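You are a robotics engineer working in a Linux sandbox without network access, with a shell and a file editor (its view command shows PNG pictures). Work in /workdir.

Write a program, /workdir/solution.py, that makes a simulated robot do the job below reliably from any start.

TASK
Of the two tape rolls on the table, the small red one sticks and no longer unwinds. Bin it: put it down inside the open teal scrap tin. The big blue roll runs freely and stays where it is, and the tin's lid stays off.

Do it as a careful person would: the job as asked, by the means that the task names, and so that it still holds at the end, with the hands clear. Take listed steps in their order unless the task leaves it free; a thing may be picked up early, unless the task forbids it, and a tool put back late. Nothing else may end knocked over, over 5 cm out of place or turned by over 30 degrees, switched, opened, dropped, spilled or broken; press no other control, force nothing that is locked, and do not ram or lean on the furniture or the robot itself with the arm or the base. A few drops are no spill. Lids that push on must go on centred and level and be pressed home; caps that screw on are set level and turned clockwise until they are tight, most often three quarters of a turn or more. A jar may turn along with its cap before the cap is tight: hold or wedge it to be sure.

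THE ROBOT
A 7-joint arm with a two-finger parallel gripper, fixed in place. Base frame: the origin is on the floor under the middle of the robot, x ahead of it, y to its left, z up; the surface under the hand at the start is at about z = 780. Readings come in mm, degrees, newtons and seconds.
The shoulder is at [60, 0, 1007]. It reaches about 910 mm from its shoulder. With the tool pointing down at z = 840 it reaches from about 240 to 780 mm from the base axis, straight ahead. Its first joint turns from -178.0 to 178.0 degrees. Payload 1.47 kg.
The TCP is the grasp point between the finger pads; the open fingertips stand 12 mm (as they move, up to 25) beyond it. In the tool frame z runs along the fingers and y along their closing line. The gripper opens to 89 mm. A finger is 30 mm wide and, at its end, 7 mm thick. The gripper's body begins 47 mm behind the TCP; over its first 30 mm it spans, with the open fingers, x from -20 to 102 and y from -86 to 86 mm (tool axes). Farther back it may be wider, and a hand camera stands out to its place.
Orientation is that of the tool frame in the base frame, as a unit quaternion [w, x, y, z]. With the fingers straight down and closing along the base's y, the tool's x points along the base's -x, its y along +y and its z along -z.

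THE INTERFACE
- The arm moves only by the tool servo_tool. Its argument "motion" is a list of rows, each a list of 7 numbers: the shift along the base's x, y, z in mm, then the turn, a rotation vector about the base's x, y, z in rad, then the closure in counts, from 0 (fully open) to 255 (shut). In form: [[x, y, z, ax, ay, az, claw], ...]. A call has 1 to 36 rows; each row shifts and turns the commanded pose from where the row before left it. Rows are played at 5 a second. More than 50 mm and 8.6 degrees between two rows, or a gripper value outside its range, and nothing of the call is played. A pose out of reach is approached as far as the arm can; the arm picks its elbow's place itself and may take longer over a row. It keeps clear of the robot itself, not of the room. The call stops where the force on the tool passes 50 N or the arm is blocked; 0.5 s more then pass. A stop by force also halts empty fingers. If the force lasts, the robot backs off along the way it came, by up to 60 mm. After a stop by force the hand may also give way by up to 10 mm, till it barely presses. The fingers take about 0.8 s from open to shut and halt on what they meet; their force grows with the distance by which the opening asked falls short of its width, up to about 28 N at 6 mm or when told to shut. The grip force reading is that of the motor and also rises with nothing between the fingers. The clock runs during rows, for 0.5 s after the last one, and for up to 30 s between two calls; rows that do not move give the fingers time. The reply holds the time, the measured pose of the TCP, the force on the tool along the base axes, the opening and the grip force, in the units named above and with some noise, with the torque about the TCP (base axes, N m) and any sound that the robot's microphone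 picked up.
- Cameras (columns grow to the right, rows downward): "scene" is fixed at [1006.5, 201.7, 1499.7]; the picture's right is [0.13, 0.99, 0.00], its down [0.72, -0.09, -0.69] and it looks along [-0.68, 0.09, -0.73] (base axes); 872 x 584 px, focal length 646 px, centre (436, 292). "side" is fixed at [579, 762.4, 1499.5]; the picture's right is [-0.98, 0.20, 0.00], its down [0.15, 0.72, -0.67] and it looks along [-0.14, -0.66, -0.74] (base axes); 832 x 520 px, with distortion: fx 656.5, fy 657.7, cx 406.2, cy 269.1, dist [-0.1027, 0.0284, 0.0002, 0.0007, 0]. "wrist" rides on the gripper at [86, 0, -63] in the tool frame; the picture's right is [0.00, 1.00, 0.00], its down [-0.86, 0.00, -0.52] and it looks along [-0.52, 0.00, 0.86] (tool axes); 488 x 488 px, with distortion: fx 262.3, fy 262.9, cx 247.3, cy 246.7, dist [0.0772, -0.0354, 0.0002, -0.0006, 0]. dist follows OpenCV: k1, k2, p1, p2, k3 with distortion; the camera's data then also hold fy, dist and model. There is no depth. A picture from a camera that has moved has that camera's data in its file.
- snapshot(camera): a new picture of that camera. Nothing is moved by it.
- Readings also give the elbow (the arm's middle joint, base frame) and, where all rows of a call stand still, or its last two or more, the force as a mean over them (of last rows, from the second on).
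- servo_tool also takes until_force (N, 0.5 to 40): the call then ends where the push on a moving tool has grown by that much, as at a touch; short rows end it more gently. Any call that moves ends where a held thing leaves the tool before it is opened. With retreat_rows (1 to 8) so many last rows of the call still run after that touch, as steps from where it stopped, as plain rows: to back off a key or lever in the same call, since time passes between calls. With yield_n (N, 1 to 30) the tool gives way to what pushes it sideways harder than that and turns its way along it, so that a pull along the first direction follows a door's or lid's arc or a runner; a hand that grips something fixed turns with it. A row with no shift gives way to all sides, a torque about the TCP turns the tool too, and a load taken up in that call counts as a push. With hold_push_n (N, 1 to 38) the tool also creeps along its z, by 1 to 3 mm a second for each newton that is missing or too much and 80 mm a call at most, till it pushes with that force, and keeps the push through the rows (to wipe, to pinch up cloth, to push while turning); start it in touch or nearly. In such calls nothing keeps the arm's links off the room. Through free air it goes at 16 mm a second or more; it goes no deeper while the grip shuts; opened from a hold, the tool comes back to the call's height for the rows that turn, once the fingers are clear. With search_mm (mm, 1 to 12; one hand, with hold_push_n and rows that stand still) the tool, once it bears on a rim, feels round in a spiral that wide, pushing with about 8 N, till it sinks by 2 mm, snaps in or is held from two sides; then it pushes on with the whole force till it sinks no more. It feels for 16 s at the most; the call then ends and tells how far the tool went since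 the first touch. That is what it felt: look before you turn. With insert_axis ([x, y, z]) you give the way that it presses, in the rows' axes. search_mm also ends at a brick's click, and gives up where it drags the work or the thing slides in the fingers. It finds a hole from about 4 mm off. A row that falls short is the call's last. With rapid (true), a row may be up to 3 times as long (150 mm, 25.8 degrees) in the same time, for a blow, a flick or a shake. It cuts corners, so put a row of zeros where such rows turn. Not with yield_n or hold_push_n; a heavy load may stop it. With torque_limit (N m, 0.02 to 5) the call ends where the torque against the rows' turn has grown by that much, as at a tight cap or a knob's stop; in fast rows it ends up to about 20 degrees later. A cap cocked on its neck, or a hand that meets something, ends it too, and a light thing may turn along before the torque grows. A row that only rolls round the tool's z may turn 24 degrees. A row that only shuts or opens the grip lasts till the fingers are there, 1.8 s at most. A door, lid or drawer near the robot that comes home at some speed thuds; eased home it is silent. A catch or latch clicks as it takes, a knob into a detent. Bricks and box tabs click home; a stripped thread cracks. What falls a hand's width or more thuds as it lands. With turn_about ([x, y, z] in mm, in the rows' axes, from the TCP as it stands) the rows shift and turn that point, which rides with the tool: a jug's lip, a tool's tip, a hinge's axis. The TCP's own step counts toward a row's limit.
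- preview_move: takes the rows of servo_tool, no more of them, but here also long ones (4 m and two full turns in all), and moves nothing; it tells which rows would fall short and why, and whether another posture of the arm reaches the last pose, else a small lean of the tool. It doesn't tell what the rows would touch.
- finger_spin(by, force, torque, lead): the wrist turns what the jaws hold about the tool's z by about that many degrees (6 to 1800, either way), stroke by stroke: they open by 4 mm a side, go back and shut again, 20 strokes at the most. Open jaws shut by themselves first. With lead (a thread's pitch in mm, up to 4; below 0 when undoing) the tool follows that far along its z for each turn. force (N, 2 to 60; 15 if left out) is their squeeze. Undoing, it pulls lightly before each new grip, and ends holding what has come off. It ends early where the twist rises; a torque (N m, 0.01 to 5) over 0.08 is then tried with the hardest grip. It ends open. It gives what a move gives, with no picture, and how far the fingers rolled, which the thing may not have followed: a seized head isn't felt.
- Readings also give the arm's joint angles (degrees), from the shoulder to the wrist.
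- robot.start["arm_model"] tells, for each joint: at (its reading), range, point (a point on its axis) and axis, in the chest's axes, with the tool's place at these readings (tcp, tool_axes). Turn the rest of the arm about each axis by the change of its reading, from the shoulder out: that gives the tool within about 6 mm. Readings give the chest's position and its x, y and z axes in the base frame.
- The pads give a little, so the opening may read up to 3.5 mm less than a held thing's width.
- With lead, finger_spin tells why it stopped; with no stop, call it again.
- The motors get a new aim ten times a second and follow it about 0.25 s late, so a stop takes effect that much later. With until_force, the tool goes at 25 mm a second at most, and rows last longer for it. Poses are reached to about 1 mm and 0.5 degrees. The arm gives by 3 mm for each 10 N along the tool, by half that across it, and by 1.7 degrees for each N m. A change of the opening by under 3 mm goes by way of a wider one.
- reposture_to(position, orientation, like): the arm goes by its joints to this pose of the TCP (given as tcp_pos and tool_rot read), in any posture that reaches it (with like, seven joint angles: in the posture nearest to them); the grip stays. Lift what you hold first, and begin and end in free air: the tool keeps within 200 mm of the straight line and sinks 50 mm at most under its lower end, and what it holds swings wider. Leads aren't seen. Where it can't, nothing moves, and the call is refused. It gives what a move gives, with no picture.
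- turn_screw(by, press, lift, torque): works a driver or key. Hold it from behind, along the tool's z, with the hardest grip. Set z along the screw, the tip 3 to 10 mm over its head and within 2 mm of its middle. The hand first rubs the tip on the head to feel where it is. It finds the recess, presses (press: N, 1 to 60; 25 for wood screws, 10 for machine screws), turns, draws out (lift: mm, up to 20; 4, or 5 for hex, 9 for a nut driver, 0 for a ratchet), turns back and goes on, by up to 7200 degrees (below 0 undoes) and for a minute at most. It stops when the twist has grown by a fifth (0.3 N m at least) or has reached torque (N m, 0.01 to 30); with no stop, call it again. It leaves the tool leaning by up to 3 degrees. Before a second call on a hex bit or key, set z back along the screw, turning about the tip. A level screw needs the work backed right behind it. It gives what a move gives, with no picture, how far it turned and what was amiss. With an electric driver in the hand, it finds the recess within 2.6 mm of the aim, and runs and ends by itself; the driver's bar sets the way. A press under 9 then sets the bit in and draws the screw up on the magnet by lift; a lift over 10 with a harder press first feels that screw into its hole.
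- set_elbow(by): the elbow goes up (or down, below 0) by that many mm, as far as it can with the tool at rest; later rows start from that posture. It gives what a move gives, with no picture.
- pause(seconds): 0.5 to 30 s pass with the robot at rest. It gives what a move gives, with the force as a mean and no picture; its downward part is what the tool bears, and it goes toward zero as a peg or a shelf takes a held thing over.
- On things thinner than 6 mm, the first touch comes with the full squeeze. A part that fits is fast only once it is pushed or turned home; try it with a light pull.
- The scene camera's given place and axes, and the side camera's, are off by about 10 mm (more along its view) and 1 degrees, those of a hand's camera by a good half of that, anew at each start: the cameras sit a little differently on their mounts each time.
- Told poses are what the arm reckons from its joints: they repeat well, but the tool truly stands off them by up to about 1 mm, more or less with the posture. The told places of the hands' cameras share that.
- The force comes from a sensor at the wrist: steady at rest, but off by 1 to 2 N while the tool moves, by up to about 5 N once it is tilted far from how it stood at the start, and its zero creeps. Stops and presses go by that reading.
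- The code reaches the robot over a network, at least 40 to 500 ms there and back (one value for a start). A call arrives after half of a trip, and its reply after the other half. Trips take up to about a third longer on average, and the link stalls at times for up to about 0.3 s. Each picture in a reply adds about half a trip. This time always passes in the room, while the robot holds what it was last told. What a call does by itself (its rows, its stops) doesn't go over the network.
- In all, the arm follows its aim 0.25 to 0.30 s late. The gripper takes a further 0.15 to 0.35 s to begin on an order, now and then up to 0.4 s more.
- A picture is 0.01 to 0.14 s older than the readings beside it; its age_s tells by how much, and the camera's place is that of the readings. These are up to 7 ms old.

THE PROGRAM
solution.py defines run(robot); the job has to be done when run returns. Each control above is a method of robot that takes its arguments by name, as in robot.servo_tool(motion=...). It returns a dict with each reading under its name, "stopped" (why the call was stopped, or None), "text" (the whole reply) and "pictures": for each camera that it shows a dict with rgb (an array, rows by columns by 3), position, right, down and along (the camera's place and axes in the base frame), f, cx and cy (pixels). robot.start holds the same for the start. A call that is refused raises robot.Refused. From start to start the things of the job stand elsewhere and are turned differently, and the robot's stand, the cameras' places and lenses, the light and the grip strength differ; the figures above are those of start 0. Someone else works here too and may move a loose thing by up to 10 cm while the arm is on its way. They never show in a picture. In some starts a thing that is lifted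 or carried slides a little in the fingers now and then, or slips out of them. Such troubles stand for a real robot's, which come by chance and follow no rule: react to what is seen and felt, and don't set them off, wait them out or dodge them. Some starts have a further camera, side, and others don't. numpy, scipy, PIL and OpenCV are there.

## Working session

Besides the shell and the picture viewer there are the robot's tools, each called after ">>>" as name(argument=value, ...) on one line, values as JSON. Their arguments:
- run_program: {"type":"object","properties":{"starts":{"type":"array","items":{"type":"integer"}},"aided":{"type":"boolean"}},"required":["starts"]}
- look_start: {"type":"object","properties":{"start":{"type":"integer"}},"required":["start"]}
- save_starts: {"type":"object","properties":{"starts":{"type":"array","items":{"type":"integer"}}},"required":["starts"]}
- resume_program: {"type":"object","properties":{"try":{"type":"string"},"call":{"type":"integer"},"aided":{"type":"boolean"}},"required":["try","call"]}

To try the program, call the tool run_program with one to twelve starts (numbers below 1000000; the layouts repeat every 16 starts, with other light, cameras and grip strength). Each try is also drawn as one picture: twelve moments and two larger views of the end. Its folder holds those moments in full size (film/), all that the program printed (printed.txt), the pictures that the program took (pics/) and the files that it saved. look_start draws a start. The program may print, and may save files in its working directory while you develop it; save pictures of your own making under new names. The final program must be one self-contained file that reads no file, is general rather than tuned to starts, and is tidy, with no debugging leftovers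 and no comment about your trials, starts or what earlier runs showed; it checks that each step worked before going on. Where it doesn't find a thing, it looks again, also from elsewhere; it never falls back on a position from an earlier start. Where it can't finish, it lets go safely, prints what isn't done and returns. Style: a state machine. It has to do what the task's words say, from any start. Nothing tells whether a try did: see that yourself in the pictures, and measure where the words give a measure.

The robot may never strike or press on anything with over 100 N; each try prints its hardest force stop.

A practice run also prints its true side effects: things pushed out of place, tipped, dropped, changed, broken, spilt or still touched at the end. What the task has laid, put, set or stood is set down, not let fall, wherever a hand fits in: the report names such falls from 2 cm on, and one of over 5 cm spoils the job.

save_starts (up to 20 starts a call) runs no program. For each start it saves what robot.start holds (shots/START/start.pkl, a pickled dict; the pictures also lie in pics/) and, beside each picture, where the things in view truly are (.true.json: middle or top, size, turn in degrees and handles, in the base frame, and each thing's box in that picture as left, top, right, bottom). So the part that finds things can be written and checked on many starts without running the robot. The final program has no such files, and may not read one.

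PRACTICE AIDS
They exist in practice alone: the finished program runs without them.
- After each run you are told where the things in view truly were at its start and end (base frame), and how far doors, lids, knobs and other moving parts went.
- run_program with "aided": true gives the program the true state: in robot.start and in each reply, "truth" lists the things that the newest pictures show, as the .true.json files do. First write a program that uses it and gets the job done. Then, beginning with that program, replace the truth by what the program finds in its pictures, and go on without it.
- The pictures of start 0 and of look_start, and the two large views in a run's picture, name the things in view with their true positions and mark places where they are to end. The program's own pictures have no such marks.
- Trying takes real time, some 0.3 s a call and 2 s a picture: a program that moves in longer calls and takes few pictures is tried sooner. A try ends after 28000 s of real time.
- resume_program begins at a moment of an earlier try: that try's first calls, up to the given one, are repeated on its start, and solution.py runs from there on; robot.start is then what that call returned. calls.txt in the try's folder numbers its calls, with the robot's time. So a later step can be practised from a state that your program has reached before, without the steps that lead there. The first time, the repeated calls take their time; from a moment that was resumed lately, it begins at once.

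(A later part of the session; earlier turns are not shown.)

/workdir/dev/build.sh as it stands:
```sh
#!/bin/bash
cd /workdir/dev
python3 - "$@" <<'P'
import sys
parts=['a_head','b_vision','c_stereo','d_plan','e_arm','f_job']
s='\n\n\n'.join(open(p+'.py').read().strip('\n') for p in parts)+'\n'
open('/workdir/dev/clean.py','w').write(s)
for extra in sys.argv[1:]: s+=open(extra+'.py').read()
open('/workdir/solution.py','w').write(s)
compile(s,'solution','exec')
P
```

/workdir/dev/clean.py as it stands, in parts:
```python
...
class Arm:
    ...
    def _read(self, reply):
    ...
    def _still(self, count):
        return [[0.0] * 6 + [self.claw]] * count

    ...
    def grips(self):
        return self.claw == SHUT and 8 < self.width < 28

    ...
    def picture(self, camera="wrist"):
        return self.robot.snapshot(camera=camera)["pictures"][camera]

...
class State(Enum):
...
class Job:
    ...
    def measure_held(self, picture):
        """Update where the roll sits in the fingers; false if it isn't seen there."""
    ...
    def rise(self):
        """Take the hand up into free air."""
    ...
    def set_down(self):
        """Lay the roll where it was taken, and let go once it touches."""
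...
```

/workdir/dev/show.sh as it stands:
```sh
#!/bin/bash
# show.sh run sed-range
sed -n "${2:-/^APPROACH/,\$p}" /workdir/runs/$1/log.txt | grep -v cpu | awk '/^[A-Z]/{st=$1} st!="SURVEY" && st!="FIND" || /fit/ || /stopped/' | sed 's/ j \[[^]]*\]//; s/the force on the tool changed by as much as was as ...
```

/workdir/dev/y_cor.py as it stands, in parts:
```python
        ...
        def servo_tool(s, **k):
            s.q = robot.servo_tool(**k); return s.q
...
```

```bash
cd /workdir/dev; for r in 019_start13 019_start3; do echo == $r; ./show.sh $r | cut -c1-160 | head -75; done
```

```text
== 019_start13
APPROACH
  #25 preview every row is in reach
  #26 servo 5 - t 47.9 [453.5, -452.4, 1027.0] F [0.0, 0.0, -0.1] w 32.0 0.1  
  #27 servo 13 - t 51.2 [466.7, -456.7, 1018.8] F [0.3, -0.2, 0.0] w 32.0 0.0  
  #28 servo 19 G t 59.1 [466.8, -456.1, 836.4] F [0.3, -0.3, 0.3] w 32.0 0.1  
  #29 servo 3 G t 60.8 [483.3, -475.3, 836.9] F [0.4, -0.1, 0.3] w 32.0 0.0  
   choice wall_pinch (0, 35, -1, False)
PINCH
  #30  [('insul', [489.0, -496.0, 789.0], 0), ('scrap', [603.0, -281.0, 820.0], 0)]
   fit red [ 488.7 -496.6  789.4] d [-0.3  0.4  0.8] ax [  1   0 100] sh [ 99  96  85  94  99 100] [ 3.4  3.9  1.   0.2  0.1 -0.1]
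  #31 servo 1 G t 62.1 [483.0, -475.3, 836.8] F [0.3, -0.3, 0.3] w 32.0 0.0  
  #32 servo 9 G t 64.7 [483.4, -473.4, 815.9] F [0.2, -0.4, 0.2] w 32.0 0.0  
  #33 servo 6 - t 67.2 [483.0, -473.7, 816.1] F [0.2, -0.5, 0.8] w 17.6 21.7  
   held [-10.5  22.9  25.2] [ 57.   0. -82.] base [ 488.7 -496.6  789.4] []
LIFT
  #34 servo 5 G t 68.9 [483.0, -473.5, 837.1] F [0.2, -0.5, -0.2] w 17.6 21.9  
  #35  [('insul', [489.0, -495.0, 811.0], 0), ('scrap', [603.0, -281.0, 820.0], 0)]
  #36 servo 3 G t 70.6 [483.1, -473.4, 825.3] F [0.3, 0.1, -0.1] w 17.6 21.8  
  #37 servo 9 G t 73.3 [464.4, -428.3, 824.8] F [0.5, -0.4, -0.2] w 15.6 21.9  
  #38 servo 8 G t 75.7 [494.9, -398.6, 825.2] F [0.1, -0.3, -0.1] w 15.6 22.4  
  #39 servo 7 G t 78.1 [525.6, -392.4, 825.3] F [-0.1, -0.3, 0.5] w 15.2 21.6 stopped in row 7: TOUCH
  #40 servo 7 G t 79.4 [525.5, -392.7, 824.4] F [-0.3, -0.6, -0.6] w 15.2 21.7 stopped in row 3: TOUCH
  #41 servo 5 - t 81.7 [525.4, -392.7, 824.4] F [-0.5, 0.2, -0.4] w 32.0 0.0  
  #42 servo 6 G t 83.6 [510.3, -392.2, 846.0] F [0.1, -0.4, -0.3] w 32.0 0.0  
   HARNESS DONE
RECOVER
  #43 servo 3 G t 85.4 [491.5, -375.9, 846.1] F [0.4, -0.5, 0.1] w 32.0 0.0  
  #44 servo 18 G t 92.9 [491.3, -375.6, 1019.3] F [0.3, -0.4, -0.2] w 32.0 0.0  
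  #45 servo 5 - t 95.6 [491.5, -375.5, 1019.0] F [0.5, -0.5, -0.1] w 88.8 0.0  
VERIFY
  #46 servo 5 - t 97.4 [491.4, -375.5, 1019.0] F [0.4, -0.4, -0.2] w 88.8 0.1  
  #47 servo 8 - t 99.7 [475.1, -215.3, 1025.5] F [0.3, -0.2, 0.3] w 88.8 0.2  
  #48  [('insul', [527.0, -416.0, 789.0], 0), ('scrap', [603.0, -281.0, 820.0], 0)]
   fit teal [ 601.9 -281.6  818.9] d [-0.8  0.   0. ] ax [  0   0 100] sh [95] 
   red area 0
   fit red [ 526.5 -417.1  788.8] d [ 0.1 -0.2  0.2] ax [  0   0 100] sh [99 94 83 94 98] 
   fit red [ 526.5 -417.1  788.9] d [ 0.7 -0.  -0.2] ax [  0   0 100] sh [99 94 83 94 98] [ 3.4  4.   0.9  0.2  0.1 -0.1]
APPROACH
  #63 preview every row is in reach
  #64 servo 5 - t 133.8 [507.2, -400.3, 1026.6] F [-0.2, 0.0, -0.2] w 32.4 0.2  
  #65 servo 11 - t 136.8 [486.9, -368.9, 1016.2] F [0.1, -0.4, 0.6] w 32.4 0.0  
  #66 servo 19 G t 144.8 [487.0, -369.2, 833.2] F [0.1, -0.1, 0.2] w 32.4 0.0  
  #67 servo 6 G t 147.6 [531.1, -393.8, 833.9] F [0.1, -0.6, 0.6] w 32.4 0.0  
   choice wall_pinch (330, 58, -1, False)
PINCH
  #68  [('insul', [527.0, -416.0, 789.0], 0), ('scrap', [603.0, -281.0, 820.0], 0)]
   fit red [ 526.6 -417.1  788.7] d [ 0.1 -0.  -0.2] ax [  0   0 100] sh [99 94 83 94 98 92] [ 3.7  3.7  1.6  0.2  0.1 -0.3]
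  #69 servo 1 G t 148.9 [531.4, -394.9, 834.0] F [0.1, -0.5, 0.2] w 32.4 0.0  
  #70 servo 9 G t 151.4 [530.5, -393.7, 812.0] F [0.3, -0.6, -0.1] w 32.4 0.1  
  #71 servo 6 - t 153.9 [531.1, -394.1, 812.4] F [0.2, -0.3, 1.1] w 18.8 22.0  
   held [-16.1  22.1  19.1] [ 85.  -0. -53.] base [ 526.6 -417.1  788.7] [100]
LIFT
  #72 servo 5 G t 155.7 [530.9, -393.9, 833.2] F [0.1, -0.4, 0.1] w 18.4 21.7  
  #73  [('insul', [527.0, -416.0, 810.0], 1), ('scrap', [603.0, -281.0, 820.0], 0)]
   held [-16.2  21.8  18.9] [ 84.   3. -54.] base [ 526.4 -416.4  809.4] [55, 57, 55, 57, 57, 57, 56, 56, 56, 56, 56, 56]
CARRY
  #74 preview every row is in reach
  #75 servo 5 G t 161.2 [492.5, -361.4, 832.7] F [0.4, -0.3, 0.0] w 18.4 22.2  
  #76 servo 14 G t 167.3 [492.3, -361.7, 965.5] F [0.3, -0.4, -0.3] w 18.4 22.0  
  #77 servo 9 - t 169.8 [591.1, -264.4, 962.1] F [-0.1, -0.9, -0.3] w 18.4 22.2  
  #78 servo 5 G t 172.3 [590.7, -264.1, 917.4] F [0.2, -0.8, 0.0] w 18.4 21.8  
  #79 servo 14 G t 175.8 [602.7, -273.8, 921.8] F [0.2, -0.8, -0.5] w 18.4 21.9  
   placing lean 31 spin -14 roll [-6.  -6.  28.9] slope 34 low 12.7
AIM
  #80  [('insul', [596.0, -287.0, 893.0], 33), ('scrap', [603.0, -281.0, 820.0], 0)]
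   fit teal [ 602.2 -281.5  818.9] d [0.4 0.  0. ] ax [  0   0 100] sh [69] 
  #81 servo 1 G t 177.1 [604.0, -274.1, 924.3] F [0.0, -0.5, -0.4] w 18.4 21.1  
   held [-15.6  22.1  19.7] [ 84.   3. -54.] base [ 596.9 -288.3  894.9] [99]
LOWER
  #82 servo 25 G t 182.8 [604.6, -274.3, 849.3] F [0.0, -0.9, -0.4] w 18.4 22.0  
RELEASE
  #83 servo 5 - t 185.0 [604.4, -274.2, 849.1] F [-0.2, -0.6, 0.0] w 25.2 0.0  
  #84 servo 3 G t 186.3 [604.4, -273.9, 854.3] F [0.1, -0.5, 0.2] w 25.2 0.0  
  #85 servo 5 - t 188.2 [604.4, -273.9, 854.2] F [-0.1, -0.4, -0.1] w 32.4 0.1  
  #86 servo 14 G t 191.8 [603.6, -273.7, 922.7] F [0.0, -0.6, -0.2] w 32.4 0.1  
== 019_start3
APPROACH
  #25 preview every row is in reach
  #26 servo 5 - t 47.2 [582.1, 295.2, 1027.1] F [0.2, 0.1, 0.2] w 32.8 0.1  
  #27 servo 9 - t 49.9 [584.4, 322.3, 1018.6] F [1.5, 0.6, 0.1] w 32.8 0.0  
  #28 servo 19 G t 58.0 [584.6, 321.7, 834.0] F [1.5, 0.6, -0.5] w 32.8 0.0  
   choice wall_pinch (30, 50, -1, True)
PINCH
  #29  [('insul', [626.0, 317.0, 791.0], 4), ('scrap', [393.0, 226.0, 820.0], 0)]
   fit red [626.6 317.6 790.9] d [-0.4 -0.2  0.7] ax [ -7   3 100] sh [ 97  91  86  88  94 100] [-0.7 -3.5  3.2 -0.1 -0.1 -0.1]
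  #30 servo 1 G t 59.4 [584.5, 322.0, 834.2] F [1.5, 0.9, -0.2] w 32.8 0.0  
  #31 servo 13 G t 62.7 [607.6, 333.8, 814.8] F [1.8, 0.7, -0.1] w 32.8 0.1  
  #32 servo 6 - t 65.3 [607.6, 333.8, 814.8] F [1.7, 1.1, 0.0] w 17.3 28.4  
   held [-15.  22.  22.] [ 77.  -0. -64.] base [626.6 317.6 790.9] []
LIFT
  #33 servo 7 G t 67.4 [584.9, 322.2, 834.3] F [1.3, 0.7, -0.6] w 17.3 28.0  
  #34  [('insul', [603.0, 306.0, 811.0], 4), ('scrap', [393.0, 226.0, 820.0], 0)]
  #35 servo 4 G t 69.7 [584.7, 321.5, 863.8] F [1.4, 1.0, -0.5] w 17.3 28.1  
  #36 servo 14 G t 75.8 [611.0, 190.7, 864.3] F [1.8, 0.6, -0.5] w 14.4 27.8  
  #37 servo 11 G t 78.8 [611.6, 190.9, 843.1] F [1.8, 0.9, 0.2] w 14.4 27.7 stopped in row 11: TOUCH
  #38 servo 5 - t 80.9 [611.4, 190.9, 842.7] F [1.5, 0.7, 0.4] w 32.4 0.2  
  #39 servo 7 G t 83.1 [610.9, 191.0, 873.0] F [1.6, 0.8, -0.3] w 32.4 0.1  
   HARNESS DONE
RECOVER
  #40 servo 15 G t 89.7 [611.2, 190.5, 1018.9] F [1.6, 0.8, -0.3] w 32.4 0.1  
  #41 servo 5 - t 92.0 [611.3, 190.6, 1018.7] F [1.5, 1.0, -0.2] w 88.4 0.2  
VERIFY
  #42 servo 5 - t 93.8 [611.3, 190.6, 1018.7] F [1.5, 0.8, -0.3] w 88.4 0.0  
  #43 servo 12 - t 96.9 [345.8, 194.9, 1025.7] F [0.8, 0.4, 0.5] w 88.4 0.1  
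  #44  [('insul', [633.0, 182.0, 804.0], 30), ('scrap', [393.0, 226.0, 820.0], 0)]
   fit teal [393.  226.  819.9] d [ 0.1 -0.4  0. ] ax [  0   0 100] sh [96] 
   red area 0
   fit red [633.6 182.  802.7] d [ 0.2 -1.4 -1.3] ax [-1 49 87] sh [100 100  98  98  99] 
   fit red [635.9 182.8 798.8] d [-3.3 -0.1  9.7] ax [-1 48 88] sh [ 99  99  98  97 100] [-0.2 -3.9  5.2  0.1 -0.3  0.2]
APPROACH
  #60 preview every row is in reach
  #61 servo 5 - t 127.7 [640.0, 154.2, 1027.0] F [0.3, 0.5, 0.7] w 32.0 0.1  
  #62 servo 9 - t 130.4 [629.5, 225.9, 1026.1] F [1.3, -0.8, 1.0] w 32.0 0.0  
  #63 servo 20 G t 138.9 [629.4, 225.5, 830.3] F [1.5, -0.7, 0.4] w 32.0 0.1  
   choice wall_pinch (0, 35, -1, False)
PINCH
  #64  [('insul', [633.0, 182.0, 804.0], 30), ('scrap', [393.0, 226.0, 820.0], 0)]
   fit red [633.8 181.9 802.8] d [-2.  -0.9  4. ] ax [ 0 50 87] sh [100  99  98  98 100  95] [-0.4 -3.6  4.1  0.  -0.2  0.2]
  #65 servo 2 G t 140.5 [628.6, 224.0, 833.6] F [1.5, -1.1, 0.2] w 32.0 0.0  
  #66 servo 9 G t 143.0 [627.4, 215.4, 815.7] F [0.7, -0.5, 1.8] w 32.0 0.1  
  #67 servo 6 - t 145.6 [627.4, 215.4, 815.9] F [1.6, -0.2, 2.8] w 17.3 27.7  
   held [-10.8  22.5  26.7] [ 57.   0. -82.] base [633.8 181.9 802.8] [95]
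LIFT
  #68 servo 5 G t 147.3 [627.5, 225.5, 833.5] F [1.0, -0.8, 0.3] w 16.4 27.3  
  #69  [('insul', [631.0, 193.0, 820.0], 27), ('scrap', [393.0, 226.0, 820.0], 0)]
   held [-13.9  22.2  27.3] [ 64.   4. -77.] base [631.6 191.2 818.1] [100]
CARRY
  #70 preview every row is in reach
  #71 servo 8 G t 152.6 [627.4, 225.5, 911.0] F [1.3, -1.0, 0.3] w 16.4 27.8  
  #72 servo 11 - t 155.5 [389.0, 235.5, 929.0] F [0.7, 0.7, -0.1] w 16.4 27.8  
  #73 servo 1 G t 156.4 [389.0, 235.8, 926.1] F [0.5, 1.0, -0.1] w 16.4 27.7  
   placing lean 19 spin 16 roll [-3.3 -7.9 14.8] slope 27 low 2.3
AIM
  #74  [('insul', [390.0, 218.0, 895.0], 25), ('scrap', [393.0, 226.0, 820.0], 0)]
   fit teal [392.9 227.3 819.8] d [-0.2  1.3 -0. ] ax [  0   0 100] sh [73] 
  #75 servo 1 G t 157.8 [390.1, 236.2, 926.0] F [0.3, 1.3, 0.1] w 16.4 28.1  
   held [-12.8  22.   26. ] [ 61.   8. -78.] base [391.1 218.8 894.1] [99]
LOWER
  #76 servo 29 G t 164.4 [389.5, 236.3, 842.5] F [-0.1, 0.8, -0.3] w 16.4 27.3  
RELEASE
  #77 servo 5 - t 166.5 [390.2, 236.5, 842.3] F [0.3, 1.1, 0.3] w 23.2 0.0  
  #78 servo 3 G t 167.8 [389.8, 236.7, 847.4] F [0.4, 1.1, 0.2] w 23.2 0.2  
  #79 servo 5 - t 170.0 [389.9, 236.7, 847.5] F [0.4, 0.8, 0.3] w 32.4 0.1  
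  #80 servo 16 G t 173.9 [389.7, 236.6, 925.7] F [0.6, 1.1, 0.0] w 32.4 0.0  
  #81  [('insul', [382.0, 225.0, 793.0], 0), ('scrap', [393.0, 226.0, 820.0], 0)]
   hang (0.14893423382769513, array([  3, -29]))
VERIFY
  #82 servo 10 G t 178.8 [390.0, 236.1, 1022.1] F [0.3, 0.9, 0.5] w 32.4 0.0  
  #83 servo 5 - t 181.6 [390.0, 236.2, 1022.2] F [0.3, 0.7, 0.4] w 88.4 0.1  
  #84 servo 5 - t 183.3 [346.4, 195.7, 1024.5] F [1.0, 1.0, 0.5] w 88.4 0.2  
  #85  [('insul', [382.0, 225.0, 793.0], 0), ('scrap', [393.0, 226.0, 820.0], 0)]
```

```bash
cd /workdir/dev; ./show.sh 019_start2 | cut -c1-160; ./show.sh 019_start0 | cut -c1-200 | head -20
```

```text
APPROACH
  #25 preview every row is in reach
  #26 servo 5 - t 46.7 [595.5, 270.3, 1027.1] F [-0.1, 0.0, -0.1] w 32.8 0.0  
  #27 servo 7 - t 48.9 [668.2, 332.4, 1018.2] F [0.1, -0.3, 0.2] w 32.8 0.0  
  #28 servo 19 G t 56.9 [667.3, 332.9, 836.0] F [0.0, -0.2, 0.3] w 32.8 0.1  
   choice wall_pinch (30, 35, -1, False)
PINCH
  #29  [('insul', [681.0, 376.0, 789.0], 0), ('scrap', [480.0, 339.0, 820.0], 0)]
   fit red [684.4 315.7 788.8] d [-0. -0.  0.] ax [ -1   0 100] sh [99 95 85 97 99  0] [ 0.2 -2.6  0.7  0.   0.8  0.4]
RECOVER
  #30 servo 19 G t 65.3 [667.9, 332.0, 1018.6] F [-0.1, -0.2, 0.0] w 32.8 0.1  
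  #31 servo 5 - t 67.8 [667.8, 332.1, 1018.4] F [0.2, -0.3, 0.3] w 88.4 0.1  
   fit red [681.7 375.9 789.3] d [ 0.7  0.2 -0.9] ax [ -1   0 100] sh [98 96 87 92 99] 
   fit red [681.8 375.9 789.3] d [-0.4 -0.7  0.2] ax [ -1   0 100] sh [98 96 87 92 99] [ 0.3 -2.5  0.6  0.1  0.8  0.4]
APPROACH
  #46 preview every row is in reach
  #47 servo 5 - t 95.5 [580.8, 298.0, 1027.5] F [-0.3, 0.2, 0.1] w 32.8 0.1  
  #48 servo 1 G t 96.5 [580.7, 297.8, 1026.4] F [-0.1, 0.2, -0.2] w 32.8 0.1  
  #49 servo 7 - t 98.6 [687.5, 353.7, 1018.6] F [-0.2, -0.1, -0.1] w 32.8 0.0  
  #50 servo 19 G t 106.6 [687.4, 353.5, 838.3] F [0.2, -0.1, 0.2] w 32.8 0.0  
   choice wall_pinch (30, 35, 1, False)
PINCH
  #51  [('insul', [681.0, 376.0, 789.0], 0), ('scrap', [480.0, 339.0, 820.0], 0)]
   fit red [681.5 375.8 789.7] d [-0.3 -0.1  0.5] ax [  0   0 100] sh [ 98  96  85  92  99 100] [ 0.2 -3.7  0.9 -0.1  0.8  0.5]
  #52 servo 1 G t 108.0 [688.2, 354.3, 837.5] F [-0.2, -0.2, 0.3] w 32.8 0.0  
  #53 servo 9 G t 110.6 [687.1, 353.2, 816.9] F [0.3, -0.1, 0.4] w 32.8 0.1  
  #54 servo 6 - t 113.2 [687.2, 353.1, 817.5] F [0.7, -0.1, 1.7] w 16.1 27.2  
   held [-10.5 -22.4  26.6] [ 57.   0. -82.] base [681.5 375.8 789.7] []
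LIFT
  #55 servo 5 G t 114.9 [686.8, 353.5, 837.5] F [0.1, -0.1, 0.0] w 16.1 28.5  
  #56  [('insul', [679.0, 375.0, 810.0], 2), ('scrap', [480.0, 339.0, 820.0], 0)]
  #57 servo 4 G t 117.3 [686.8, 353.3, 868.1] F [-0.1, -0.2, 0.2] w 16.1 27.8  
  #58 servo 21 G t 123.0 [725.5, 239.8, 867.3] F [-0.1, -0.4, -0.1] w 0.0 22.8 stopped in row 14: the held thing left the tool; the commanded pose is now the me
  #59 servo 10 G t 125.8 [726.1, 239.5, 843.7] F [-0.3, -0.1, 0.3] w 0.0 22.7  
  #60 servo 5 - t 128.2 [726.1, 239.5, 843.5] F [0.3, -0.3, 0.5] w 32.0 0.1  
  #61 servo 7 G t 130.3 [726.1, 239.4, 873.5] F [0.0, -0.4, 0.3] w 32.0 0.1  
   HARNESS DONE
RECOVER
  #62 servo 15 G t 136.9 [726.0, 240.1, 1019.7] F [0.0, -0.1, 0.2] w 32.0 0.1  
  #63 servo 5 - t 139.7 [726.0, 240.1, 1019.4] F [0.0, 0.2, 0.4] w 88.9 0.0  
VERIFY
  #64 servo 5 - t 141.4 [726.0, 240.1, 1019.4] F [0.2, -0.3, 0.3] w 88.9 0.0  
  #65 servo 15 - t 145.3 [391.8, 267.4, 1024.7] F [0.2, 0.1, 0.3] w 88.9 0.0  
  #66  [('insul', [708.0, 290.0, 789.0], 0), ('scrap', [480.0, 339.0, 820.0], 0)]
   fit teal [480.6 338.8 819.6] d [ 0.3 -0.3  0. ] ax [  0   0 100] sh [94] 
   red area 0
   fit red [709.1 289.4 789.2] d [0.2 0.1 0.7] ax [  0   0 100] sh [100  95  86  97  97] 
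   fit red [709.1 289.4 789.2] d [0.7 0.3 0.1] ax [  0   0 100] sh [99 95 86 97 97] [ 0.2 -3.7  0.9 -0.1  0.8  0.5]
APPROACH
  #81 preview every row is in reach
  #82 servo 5 - t 173.9 [608.0, 244.2, 1027.0] F [-0.5, 0.0, 0.3] w 32.0 0.1  
  #83 servo 1 G t 174.9 [608.0, 244.2, 1026.2] F [0.0, 0.2, 0.1] w 32.0 0.2  
  #84 servo 8 - t 177.2 [709.0, 266.4, 1018.8] F [-0.1, 0.0, 0.4] w 32.0 0.1  
  #85 servo 19 G t 185.2 [709.4, 266.5, 836.1] F [0.4, -0.1, 0.3] w 32.0 0.1  
   choice wall_pinch (15, 35, 1, False)
PINCH
  #86  [('insul', [708.0, 290.0, 789.0], 0), ('scrap', [480.0, 339.0, 820.0], 0)]
   fit red [708.9 289.4 789.4] d [-0.2 -0.1  0.3] ax [  1  -1 100] sh [100  96  85  97  97 100] [ 0.3 -3.7  1.  -0.1  0.7  0.6]
  #87 servo 1 G t 186.7 [709.4, 266.7, 837.3] F [0.0, -0.2, 0.3] w 32.0 0.0  
  #88 servo 9 G t 189.3 [709.5, 266.0, 816.4] F [0.0, -0.1, 0.6] w 32.0 0.1  
  #89 servo 6 - t 191.8 [709.6, 266.0, 816.8] F [0.5, -0.2, 1.3] w 17.2 28.2  
   held [-11.  -22.6  25.8] [ 57.   0. -82.] base [708.9 289.4 789.4] [100]
LIFT
  #90 servo 5 G t 194.2 [709.0, 266.1, 838.2] F [0.3, -0.2, 0.2] w 0.0 22.6 stopped in row 5: the held thing left the tool; the commanded pose is now the measur
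   held [-11.  -22.6  25.8] [ 57.   0. -82.] base [708.2 289.4 810.8] []
RECOVER
  #91 servo 19 G t 195.0 [708.9, 266.1, 837.8] F [-0.1, -0.1, 0.4] w 0.0 22.7 stopped in row 1: the held thing left the tool; the commanded pose is now the meas
VERIFY
  #92 servo 19 G t 203.0 [708.9, 266.2, 1019.1] F [0.0, 0.1, 0.1] w 0.0 23.1  
  #93 servo 5 - t 205.8 [708.9, 266.1, 1018.8] F [0.0, 0.0, 0.3] w 88.9 0.2  
  #94 servo 14 - t 209.4 [391.3, 267.6, 1024.4] F [0.1, -0.2, 0.4] w 88.9 0.1  
  #95  [('insul', [706.0, 289.0, 789.0], 0), ('scrap', [480.0, 339.0, 820.0], 0)]
   fit teal [480.4 339.  819.6] d [-0.2  0.2 -0. ] ax [  0   0 100] sh [93] 
   red area 0
   fit red [707.5 289.3 789.1] d [-0.3 -0.1  0.7] ax [  0   0 100] sh [99 95 85 97 97] 
   fit red [707.5 289.3 789.1] d [-0.5 -0.5 -0. ] ax [  0   0 100] sh [99 95 85 97 97] [ 0.3 -3.7  1.  -0.1  0.7  0.6]
APPROACH
  #110 preview every row is in reach
  #111 servo 5 - t 240.7 [607.9, 244.6, 1026.9] F [0.0, 0.1, 0.1] w 32.8 0.0  
  #112 servo 8 - t 243.0 [706.6, 266.0, 1018.3] F [0.1, -0.1, 0.1] w 32.8 0.1  
  #113 servo 19 G t 251.0 [709.3, 265.6, 838.1] F [0.0, -0.1, 0.4] w 32.8 0.0  
   choice wall_pinch (15, 35, 1, False)
PINCH
  #114  [('insul', [706.0, 289.0, 789.0], 0), ('scrap', [480.0, 339.0, 820.0], 0)]
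   fit red [707.3 289.3 789.3] d [-0.2 -0.   0.2] ax [  1  -1 100] sh [ 99  94  84  97  97 100] [ 0.3 -3.8  1.1 -0.1  0.7  0.5]
  #115 servo 1 G t 252.4 [707.5, 266.1, 837.3] F [0.0, -0.1, 0.4] w 32.8 0.0  
  #116 servo 9 G t 254.9 [707.0, 266.5, 815.5] F [0.2, 0.1, 0.2] w 32.8 0.0  
  #117 servo 6 - t 257.5 [707.7, 267.1, 815.8] F [0.2, -0.4, 1.0] w 18.5 28.2  
   held [-10.8 -21.2  25. ] [ 58.  -0. -82.] base [707.3 289.3 789.3] []
LIFT
  #118 servo 5 G t 259.2 [707.9, 266.5, 836.1] F [0.1, -0.1, 0.0] w 18.5 28.0  
  #119  [('insul', [707.0, 290.0, 810.0], 1), ('scrap', [480.0, 339.0, 820.0], 0)]
   held [ -9.9 -22.1  25.4] [ 62.  -1. -79.] base [708.2 289.8 809.9] [93]
CARRY
  #120 preview every row is in reach
  #121 servo 8 G t 265.9 [707.3, 266.4, 911.7] F [-0.1, 0.1, 0.0] w 18.5 27.8  
  #122 servo 11 - t 268.9 [479.9, 319.8, 918.6] F [2.0, -1.1, 0.0] w 18.5 28.0  
  #123 servo 1 G t 269.8 [477.8, 317.4, 921.8] F [-1.7, 1.2, 0.0] w 18.5 27.8  
   placing lean 15 spin -1 roll [-7.9  3.3 17. ] slope 29 low 3.1
RECOVER
  #124 servo 11 G t 274.7 [478.8, 319.0, 1025.1] F [0.2, 0.0, 0.0] w 14.3 27.5  
CARRY
  #125 preview every row is in reach
  #126 servo 6 - t 279.0 [484.6, 322.4, 917.5] F [0.0, -0.1, 0.0] w 14.3 27.3  
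  #127 servo 1 G t 280.0 [485.3, 321.6, 918.7] F [0.3, -0.1, -0.1] w 14.3 27.3  
  #128 servo 11 G t 282.9 [489.8, 334.7, 921.7] F [0.2, 0.1, 0.2] w 14.0 27.5  
   placing lean 15 spin -16 roll [-7.9  3.3 14.3] slope 27 low 1.4
AIM
  #129  [('insul', [468.0, 339.0, 890.0], 33), ('scrap', [480.0, 339.0, 820.0], 0)]
   fit teal [480.8 339.2 819.5] d [ 0.3  0.1 -0. ] ax [  0   0 100] sh [95] 
   held [-14.7 -23.8  26.4] [ 72.  -1. -70.] base [469.1 339.9 889.7] [100]
CARRY
  #130 preview every row is in reach
  #131 servo 1 G t 286.6 [489.7, 334.8, 930.5] F [0.1, 0.3, -0.2] w 14.0 27.7  
  #132 servo 5 - t 288.4 [486.7, 331.4, 929.5] F [-0.2, -0.1, 0.0] w 14.0 28.2  
  #133 servo 1 G t 289.4 [487.7, 330.7, 926.4] F [0.0, 0.1, -0.2] w 14.0 27.7  
   placing lean 23 spin -1 roll [-7.9  3.3 16. ] slope 27 low 3.0
AIM
  #134  [('insul', [472.0, 342.0, 892.0], 26), ('scrap', [480.0, 339.0, 820.0], 0)]
   fit teal [481.1 339.4 819.5] d [ 0.3  0.2 -0. ] ax [  0   0 100] sh [92] 
   held [-14.9 -23.7  26.4] [ 71.  -0. -70.] base [473.3 342.3 892.6] [100]
LOWER
  #135 servo 28 G t 296.2 [488.0, 330.2, 841.7] F [0.3, 0.1, 0.0] w 14.0 27.8  
RELEASE
  #136 servo 5 - t 298.4 [488.1, 330.5, 842.0] F [0.2, 0.1, 0.4] w 22.1 0.2  
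  #137 servo 3 G t 299.7 [488.3, 330.4, 847.4] F [0.2, -0.2, 0.2] w 22.1 0.1  
  #138 servo 5 - t 301.9 [488.3, 330.4, 847.2] F [0.0, 0.0, 0.1] w 32.0 0.0  
  #139 servo 16 G t 305.8 [488.3, 330.6, 926.2] F [0.1, -0.1, 0.1] w 32.0 0.0  
  #140  [('insul', [472.0, 335.0, 793.0], 0), ('scrap', [480.0, 339.0, 820.0], 0)]
   hang (0.1642968181753355, array([-4, 19]))
VERIFY
  #141 servo 10 G t 310.7 [487.6, 330.2, 1022.0] F [0.3, -0.2, 0.3] w 32.0 0.0  
  #142 servo 5 - t 313.1 [487.7, 330.1, 1021.7] F [0.0, 0.0, 0.1] w 88.9 0.1  
  #143 servo 6 - t 315.0 [392.5, 268.4, 1024.8] F [0.2, -0.3, 0.1] w 88.9 0.0  
  #144  [('insul', [472.0, 335.0, 793.0], 0), ('scrap', [480.0, 339.0, 820.0], 0)]
   fit teal [480.7 338.7 819.5] d [-0.4 -0.7 -0. ] ax [  0   0 100] sh [88] 
   red area 1970
APPROACH
RECOVER
  #25 servo 5 - t 44.6 [621.7, 212.2, 1026.8] F [0.2, 0.0, 0.2] w 88.7 0.0  
   fit red [665.1 233.8 788. ] d [ 0.8  0.4 -0.7] ax [  0  -1 100] sh [97 96 84 91 99] 
   fit red [664.9 233.7 788.4] d [ 1.   0.4 -0.7] ax [  0  -1 100] sh [97 97 84 90 99] [ -5.6  -1.5 -10.6   0.1   0.1   0.3]
APPROACH
RECOVER
  #41 servo 5 - t 73.7 [620.9, 212.5, 1027.5] F [0.0, 0.2, 0.2] w 88.7 0.1  
   fit red [665.3 233.7 787.9] d [ 0.6  0.4 -0.4] ax [  0  -1 100] sh [97 95 84 91 99] 
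   fit red [665.  233.7 788.2] d [ 0.7  0.3 -0.9] ax [  0  -1 100] sh [97 95 84 91 99] [ -5.6  -1.4 -10.9   0.1   0.1   0.3]
APPROACH
RECOVER
  #57 servo 5 - t 102.5 [621.5, 212.2, 1027.1] F [0.2, -0.1, 0.4] w 88.7 0.0  
   fit red [664.8 233.7 788.6] d [ 0.6  0.4 -0.3] ax [  0   0 100] sh [97 96 85 91 99] 
   fit red [664.7 233.6 788.7] d [ 0.9  0.3 -0.4] ax [  0   0 100] sh [97 96 85 91 99] [ -5.6  -1.3 -11.1   0.1   0.1   0.3]
APPROACH
GIVE_UP
```

```bash
cd /workdir/dev; grep -E "#12[1-8] " ../runs/019_start2/log.txt | cut -c1-200; cat > y_shake.py <<'E'

def SETUP(job):
    lift=job.lift; a=job.arm; left=[1]
    def shake_lift():
        nxt=lift()
        if not left or nxt is not State.CARRY: return nxt
        left.pop(); out=[]
        def note(tag):
            ok=a.grips() and job.measure_held(a.picture())
            out.append('%s w%.1f %s %s'%(tag,a.width,np.round(job.held.centre,1),np.round(job.held.axis*100).astype(int)) if ok else tag+' LOST'); return ok
        note('lift')
        for tag,v,rapid in (('slow y',(0,8,0),False),('x',(30,0,0),True),('y',(0,30,0),True),('z',(0,0,30),True),('z',(0,0,60),True)):
            v=np.array(v,float); rows=[[*map(float,s*v),0,0,0,255] for s in (1,-1)*8]
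            a._read(job.robot.servo_tool(motion=rows+a._still(2),rapid=rapid))
            if not note(tag): break
        print('\n'.join(out))
        if a.grips(): job.set_down()
        job.held=None; job.rise()
        return State.DONE
    job.lift=shake_lift
E
./build.sh z_debug y_shake
```

```text
  #121 servo 8 G t 265.9 [707.3, 266.4, 911.7] F [-0.1, 0.1, 0.0] w 18.5 27.8 j [ 27  29  -5 102  -8  15  15]  
  #122 servo 11 - t 268.9 [479.9, 319.8, 918.6] F [2.0, -1.1, 0.0] w 18.5 28.0 j [ 32   0   4 144 -10  -3  11]  
  #123 servo 1 G t 269.8 [477.8, 317.4, 921.8] F [-1.7, 1.2, 0.0] w 18.5 27.8 j [ 31  -1   3 144 -20  -2  18]  
  #124 servo 11 G t 274.7 [478.8, 319.0, 1025.1] F [0.2, 0.0, 0.0] w 14.3 27.5 j [ 35 -12   2 137  -2  17   3]  
  #125 preview every row is in reach
  #126 servo 6 - t 279.0 [484.6, 322.4, 917.5] F [0.0, -0.1, 0.0] w 14.3 27.3 j [ 54   2 -13 136  61   8 -68]  
  #127 servo 1 G t 280.0 [485.3, 321.6, 918.7] F [0.3, -0.1, -0.1] w 14.3 27.3 j [ 54   2 -13 137  60   8 -67]  
  #128 servo 11 G t 282.9 [489.8, 334.7, 921.7] F [0.2, 0.1, 0.2] w 14.0 27.5 j [ 58   8 -19 120  -3  38 -13]  
```

>>> run_program(starts=[4,5,6,10,11,15], aided=true)

```text
start 4: the program ran to its end; ended at 158 s after 74 calls; force stops 0; side effects: none; picture: runs/020_start4/film.png
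truly, at the start (base frame, mm): insulating tape middle [724.0, 156.0, 789.0], turned -161.0 degrees; scrap tin middle [616.0, 429.0, 820.0], turned 37.0 degrees
truly, at the end (base frame, mm): insulating tape middle [781.0, 150.0, 789.0], turned -160.0 degrees; scrap tin middle [616.0, 429.0, 820.0], turned 37.0 degrees; masking tape middle [846.0, 267.0, 792.0], turned -45.0 degrees; stack press button middle [986.0, 301.0, 832.0], slid to -0.0 (shut 0.0, open 5.0); pusher back button middle [947.0, 340.0, 832.0], slid to -0.0 (shut 0.0, open 5.0); cell call button middle [1025.0, 262.0, 832.0], slid to -0.0 (shut 0.0, open 5.0); clamp switch middle [1073.0, 214.0, 838.0], turned to -45.0 degrees (shut -45.0, open 45.0); main switch middle [1048.0, -93.0, 852.0], turned to 0.0 degrees (shut -90.0, open 0.0)
truly, parts that move: pusher back button slides from 0 (shut) to 5 (open) mm: -0 at the start, -0 to -0 on the way, -0 at the end; stack press button slides from 0 (shut) to 5 (open) mm: -0 at the start, -0 to -0 on the way, -0 at the end; cell call button slides from 0 (shut) to 5 (open) mm: -0 at the start, -0 to -0 on the way, -0 at the end; clamp switch turns from -45 (shut) to 45 (open) degrees: -45 at the start, -45 to -45 on the way, -45 at the end; middle cupboard right door turns from 0 (shut) to 110 (open) degrees: 0 at the start, 0 to 0 on the way, 0 at the end; main switch turns from -90 (shut) to 0 (open) degrees: 0 at the start, 0 to 0 on the way, 0 at the end
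lift w17.7 [-11.6 -23.2  25.2] [ 60  -5 -80]
slow y w17.3 [-11.5 -22.7  24.8] [ 61  -5 -79]
x w17.3 [-11.9 -22.5  25.3] [ 61  -5 -79]
y w17.3 [-11.9 -22.6  25.1] [ 61  -6 -79]
z w17.3 [-12.3 -22.7  25.2] [ 61  -6 -79]
z w16.7 [-13.1 -22.5  25.5] [ 62  -7 -78]
find surv find surv appr pinc reco find surv appr pinc lift

start 5: the program ran to its end; ended at 127 s after 52 calls; force stops 0; side effects: none; picture: runs/020_start5/film.png
truly, at the start (base frame, mm): insulating tape middle [633.0, 385.0, 789.0], turned -170.0 degrees; scrap tin middle [478.0, 335.0, 820.0], turned 136.0 degrees; lid middle [431.0, 531.0, 802.0], turned -45.0 degrees
truly, at the end (base frame, mm): insulating tape middle [635.0, 386.0, 789.0], turned -176.0 degrees; scrap tin middle [478.0, 335.0, 820.0], turned 136.0 degrees; lid middle [431.0, 531.0, 802.0], turned -45.0 degrees; pusher back button middle [947.0, 269.0, 832.0], slid to -0.0 (shut 0.0, open 5.0); masking tape middle [740.0, 89.0, 792.0], turned -45.0 degrees
truly, parts that move: pusher back button slides from 0 (shut) to 5 (open) mm: -0 at the start, -0 to -0 on the way, -0 at the end; stack press button slides from 0 (shut) to 5 (open) mm: -0 at the start, -0 to -0 on the way, -0 at the end; cell call button slides from 0 (shut) to 5 (open) mm: -0 at the start, -0 to -0 on the way, -0 at the end
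lift w16.4 [ -9.3 -21.6  26.9] [ 57   0 -82]
slow y w16.4 [ -9.6 -21.2  26.9] [ 57   0 -82]
x w16.4 [ -9.7 -21.6  27. ] [ 57   0 -82]
y w16.4 [ -9.6 -22.   27. ] [ 57   0 -82]
z w16.4 [ -9.9 -21.7  26.8] [ 57   0 -82]
z w16.4 [-10.4 -21.8  26.9] [ 58   0 -82]
find surv find surv appr pinc lift

start 6: the program ran to its end; ended at 114 s after 52 calls; force stops 0; side effects: none; picture: runs/020_start6/film.png
truly, at the start (base frame, mm): insulating tape middle [723.0, 279.0, 789.0], turned -174.0 degrees; scrap tin middle [584.0, 355.0, 820.0], turned -123.0 degrees
truly, at the end (base frame, mm): insulating tape middle [723.0, 279.0, 789.0], turned -176.0 degrees; scrap tin middle [584.0, 355.0, 820.0], turned -123.0 degrees; masking tape middle [871.0, 147.0, 792.0], turned -45.0 degrees; pusher back button middle [947.0, 340.0, 832.0], slid to -0.0 (shut 0.0, open 5.0); stack press button middle [986.0, 301.0, 832.0], slid to -0.0 (shut 0.0, open 5.0); cell call button middle [1025.0, 262.0, 832.0], slid to -0.0 (shut 0.0, open 5.0); clamp switch middle [1073.0, 214.0, 838.0], turned to -45.0 degrees (shut -45.0, open 45.0)
truly, parts that move: pusher back button slides from 0 (shut) to 5 (open) mm: -0 at the start, -0 to -0 on the way, -0 at the end; stack press button slides from 0 (shut) to 5 (open) mm: -0 at the start, -0 to -0 on the way, -0 at the end; cell call button slides from 0 (shut) to 5 (open) mm: -0 at the start, -0 to -0 on the way, -0 at the end; clamp switch turns from -45 (shut) to 45 (open) degrees: -45 at the start, -45 to -45 on the way, -45 at the end; middle cupboard right door turns from 0 (shut) to 110 (open) degrees: 0 at the start, 0 to 0 on the way, 0 at the end
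lift w17.3 [-10.  -22.2  25.2] [ 60  -2 -80]
slow y w17.3 [ -9.9 -21.8  25. ] [ 60  -2 -80]
x w17.3 [-10.  -22.1  25. ] [ 60  -2 -80]
y w17.3 [-10.  -22.3  25.1] [ 59  -1 -80]
z w17.3 [-10.  -22.2  25.1] [ 60  -1 -80]
z w17.3 [-10.3 -22.4  25.1] [ 60  -1 -80]
find surv find surv appr pinc lift

start 10: the program ran to its end; ended at 83 s after 38 calls; force stops 0; side effects: none; picture: runs/020_start10/film.png
truly, at the start (base frame, mm): insulating tape middle [633.0, 297.0, 789.0], turned -136.0 degrees; scrap tin middle [591.0, 470.0, 820.0], turned 42.0 degrees
truly, at the end (base frame, mm): insulating tape middle [631.0, 301.0, 789.0], turned -142.0 degrees; scrap tin middle [591.0, 470.0, 820.0], turned 42.0 degrees; masking tape middle [706.0, 126.0, 792.0], turned -45.0 degrees; pusher back button middle [912.0, 304.0, 832.0], slid to -0.0 (shut 0.0, open 5.0); stack press button middle [951.0, 266.0, 832.0], slid to -0.0 (shut 0.0, open 5.0); lid middle [396.0, 566.0, 802.0], turned -45.0 degrees; cell call button middle [990.0, 227.0, 832.0], slid to -0.0 (shut 0.0, open 5.0)
truly, parts that move: pusher back button slides from 0 (shut) to 5 (open) mm: -0 at the start, -0 to -0 on the way, -0 at the end; stack press button slides from 0 (shut) to 5 (open) mm: -0 at the start, -0 to -0 on the way, -0 at the end; cell call button slides from 0 (shut) to 5 (open) mm: -0 at the start, -0 to -0 on the way, -0 at the end; middle cupboard right door turns from 0 (shut) to 110 (open) degrees: 0 at the start, 0 to 0 on the way, 0 at the end; clamp switch turns from -45 (shut) to 45 (open) degrees: -45 at the start, -45 to -45 on the way, -45 at the end
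lift w16.1 [-24.2  18.4  43.8] [ 60   3 -80]
slow y LOST
find surv find surv appr pinc lift

start 11: the program ran to its end; ended at 119 s after 53 calls; force stops 0; side effects: none; picture: runs/020_start11/film.png
truly, at the start (base frame, mm): insulating tape middle [534.0, 264.0, 789.0], turned -51.0 degrees; scrap tin middle [752.0, 323.0, 820.0], turned 105.0 degrees
truly, at the end (base frame, mm): insulating tape middle [535.0, 264.0, 789.0], turned -49.0 degrees; scrap tin middle [752.0, 323.0, 820.0], turned 105.0 degrees; pusher back button middle [877.0, 340.0, 832.0], slid to -0.0 (shut 0.0, open 5.0); lid middle [360.0, 601.0, 802.0], turned -45.0 degrees; stack press button middle [916.0, 301.0, 832.0], slid to -0.0 (shut 0.0, open 5.0)
truly, parts that move: pusher back button slides from 0 (shut) to 5 (open) mm: -0 at the start, -0 to -0 on the way, -0 at the end; stack press button slides from 0 (shut) to 5 (open) mm: -0 at the start, -0 to -0 on the way, -0 at the end; cell call button slides from 0 (shut) to 5 (open) mm: -0 at the start, -0 to -0 on the way, -0 at the end; clamp switch turns from -45 (shut) to 45 (open) degrees: -45 at the start, -45 to -45 on the way, -45 at the end; middle cupboard right door turns from 0 (shut) to 110 (open) degrees: 0 at the start, 0 to 0 on the way, 0 at the end
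lift w16.9 [-9.7 22.5 25.1] [ 59   4 -80]
slow y w16.9 [-9.8 22.6 24.9] [ 60   5 -80]
x w16.9 [-9.8 22.2 25.2] [ 60   4 -80]
y w16.9 [-9.9 22.4 25.1] [ 60   4 -80]
z w16.9 [-10.1  22.3  25.2] [ 60   3 -80]
z w16.6 [-10.   22.4  25.2] [ 60   3 -80]
find surv find surv appr pinc lift

start 15: the program ran to its end; ended at 116 s after 53 calls; force stops 0; side effects: none; picture: runs/020_start15/film.png
truly, at the start (base frame, mm): insulating tape middle [802.0, 174.0, 789.0], turned 176.0 degrees; scrap tin middle [687.0, 335.0, 820.0], turned 77.0 degrees
truly, at the end (base frame, mm): insulating tape middle [803.0, 174.0, 789.0], turned 176.0 degrees; scrap tin middle [687.0, 335.0, 820.0], turned 77.0 degrees; pusher back button middle [912.0, 304.0, 832.0], slid to -0.0 (shut 0.0, open 5.0); stack press button middle [951.0, 265.0, 832.0], slid to -0.0 (shut 0.0, open 5.0); masking tape middle [868.0, 79.0, 792.0], turned -45.0 degrees; cell call button middle [990.0, 226.0, 832.0], slid to -0.0 (shut 0.0, open 5.0); clamp switch middle [1038.0, 178.0, 838.0], turned to -45.0 degrees (shut -45.0, open 45.0); main switch middle [1013.0, -129.0, 852.0], turned to 0.0 degrees (shut -90.0, open 0.0)
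truly, parts that move: pusher back button slides from 0 (shut) to 5 (open) mm: -0 at the start, -0 to -0 on the way, -0 at the end; stack press button slides from 0 (shut) to 5 (open) mm: -0 at the start, -0 to -0 on the way, -0 at the end; cell call button slides from 0 (shut) to 5 (open) mm: -0 at the start, -0 to -0 on the way, -0 at the end; clamp switch turns from -45 (shut) to 45 (open) degrees: -45 at the start, -45 to -45 on the way, -45 at the end; main switch turns from -90 (shut) to 0 (open) degrees: 0 at the start, 0 to 0 on the way, 0 at the end
lift w16.6 [-10.   22.5  24.4] [ 60   2 -80]
slow y w16.6 [-9.8 22.6 24.2] [ 61   2 -80]
x w16.6 [-9.7 22.4 24.1] [ 61   2 -80]
y w16.6 [-9.9 22.2 24.2] [ 61   2 -80]
z w16.6 [-9.9 22.2 24.2] [ 61   2 -79]
z w16.6 [-9.5 22.8 24.3] [ 61   2 -79]
find surv find surv appr pinc lift
```

```bash
cd /workdir/dev; sed -n '/^PINCH/,$p' ../runs/020_start10/log.txt | cut -c1-220; for r in ../runs/018_* ../runs/020_* ../runs/016_*; do echo -n "$(basename $r) "; awk '/^[A-Z]/{st=$1} (st=="APPROACH"||st=="PINCH"||st=="CARRY"||st=="LOWER") && /servo/ {match($0,/j \[[^]]*\]/); s=substr($0,RSTART+3,RLENGTH-4); split(s,a," "); printf "%s%d/%d ", substr(st,1,1), a[5], a[6]}' $r/log.txt | cut -c1-220; echo; done
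```

```text
PINCH
  #30 snap wrist [('insul', [633.0, 297.0, 789.0], 0), ('scrap', [591.0, 470.0, 820.0], 0)]
   fit red [634.8 297.8 789.7] d [-0.5 -0.4  0.7] ax [  0   1 100] sh [ 99  93  87  94  98 100] [ 3.8 -9.9 -0.5 -0.1  0.1 -0.4]
  #31 servo 1 G t 63.9 [619.2, 314.9, 837.6] F [-0.4, 0.3, 1.8] w 32.0 0.1 j [ 28  28   1 118  -1  -2   0]  
  #32 servo 9 G t 66.6 [619.3, 314.2, 817.2] F [-0.8, 0.2, 1.5] w 32.0 0.0 j [ 27  31   2 118  -2  -3   0]  
  #33 servo 6 - t 69.3 [619.4, 314.3, 817.7] F [-0.4, 0.6, 2.6] w 16.1 27.6 j [ 28  31   2 118  -2  -3   0]  
   held [-11.8  21.9  26. ] [ 57.   0. -82.] base [634.8 297.8 789.7] []
   cpu 0.2
LIFT
  #34 servo 5 G t 71.1 [618.8, 314.4, 838.2] F [-0.7, 0.0, 1.5] w 16.1 0.0 j [ 27  28   2 118  -2  -1   0]  
  #35 snap wrist [('insul', [631.0, 301.0, 789.0], 0), ('scrap', [591.0, 470.0, 820.0], 0)]
  #36 snap wrist [('insul', [631.0, 301.0, 789.0], 0), ('scrap', [591.0, 470.0, 820.0], 0)]
  #37 servo 18 - t 74.5 [618.8, 313.8, 838.0] F [-0.7, 0.3, 1.4] w 0.0 22.3 j [ 27  28   2 118  -2  -1   0] stopped in row 1: the held thing left the tool; the commanded pose is now the measured one 
  #38 servo 19 G t 82.6 [618.4, 314.0, 1018.9] F [-0.6, 0.1, 1.2] w 0.0 22.4 j [ 26  10   4 110   0  25  -1]  
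   cpu 1.6
018_start0 A0/81 A-5/25 A-9/-2 P-8/-1 P-8/-4 P-8/-4 C-8/4 A0/81 A-2/24 A-2/-3 P-2/-2 P-2/-5 P-2/-5 C-2/12 C-39/6 C-42/3 C-20/45 L-23/34 

018_start1 A0/82 A0/82 A4/33 A5/10 A0/82 A0/82 A-5/30 A-8/6 P-8/7 P-8/4 P-8/4 C-7/16 C-11/24 C-12/24 C1/50 L1/40 

018_start12 A0/82 A10/23 A19/-5 A19/-3 P18/-3 P18/-5 P18/-5 C18/-5 C15/7 C28/10 C28/10 C12/48 L13/36 

018_start13 A-1/82 A-1/82 A35/37 A59/16 A50/19 P49/19 P52/17 P52/17 C42/28 A-1/81 A12/10 A20/-18 A21/-16 P21/-15 P20/-18 P20/-18 C15/-24 C8/-6 C-28/54 C-29/50 L-34/41 

018_start3 A0/81 A-56/-5 A-35/-45 P-36/-44 P-35/-44 P-35/-44 C-49/-35 C-131/-52 C-130/-52 C-131/-53 C-132/-52 C-131/-52 L-116/-44 

018_start7 A0/81 A0/81 A-3/16 A-4/-4 P-4/-6 P-4/-5 P-4/-5 C-4/-9 C-4/-1 C1/-8 C0/-9 C21/29 L32/19 

018_start8 A-1/81 A-22/71 A-26/49 P-26/49 P-26/48 P-26/48 C-24/60 C-16/25 C-15/29 C-2/28 C-2/28 L-2/22 

018_start9 A0/81 A-6/44 A-8/20 A-8/26 P-8/26 P-8/23 P-8/23 C-10/23 C-20/21 C-20/21 C6/36 L7/26 

020_start10 A0/81 A0/24 A-1/-2 P-1/-2 P-2/-3 P-2/-3 

020_start11 A0/82 A-2/21 A-11/-11 P-9/-11 P-9/-15 P-9/-15 

020_start15 A0/81 A-1/34 A-1/13 P-1/12 P-1/10 P-1/10 

020_start4 A0/82 A0/27 A-1/2 A0/81 A0/81 A5/32 A6/10 P6/9 P6/8 P6/8 

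020_start5 A-1/81 A11/30 A14/6 P14/8 P14/5 P14/5 

020_start6 A0/82 A-6/30 A-8/6 P-7/7 P-8/5 P-8/5 

016_start0 A1/81 A-5/24 A-6/-2 P-6/-1 P-6/-4 P-6/-4 C-5/13 C-16/54 C-16/49 L-19/39 

016_start10 A0/81 A1/25 A-1/-2 P-1/-1 P-1/-4 P-1/-4 C-1/12 C3/64 C3/58 L3/48 

016_start11 A0/82 A0/81 A-2/21 A-18/-11 A0/81 A0/82 A8/24 A16/-4 P16/-5 P15/-7 P15/-7 C13/7 C-3/61 C-3/60 L-3/49 

016_start12 A1/82 A10/22 A28/-2 P28/-2 P28/-5 P28/-6 C18/10 C4/49 C4/45 L8/34 

016_start14 A0/81 A-6/24 A-9/-2 P-10/-2 P-9/-4 P-9/-4 C-8/13 C-7/13 A0/81 A0/81 A-6/24 A-11/-2 P-10/-1 P-10/-3 P-10/-4 C-10/5 A0/81 A-5/24 A-10/-2 P-9/-1 P-9/-4 P-9/-4 C-7/13 C-15/52 C-15/48 L-16/39 

016_start15 A0/81 A-1/35 A-1/12 P-1/13 P-1/11 P-1/11 C-1/24 C4/59 C4/55 L5/44 

016_start2 A0/82 A0/82 A1/28 A1/4 A-2/81 A16/46 A20/25 P19/24 P19/22 P19/22 C18/29 C7/39 C7/39 L7/25 

016_start3 A1/81 A-27/50 A-37/28 P-35/28 P-36/26 P-36/26 C-37/35 C-22/34 C-22/34 C-15/46 C-15/45 L-14/28 
```

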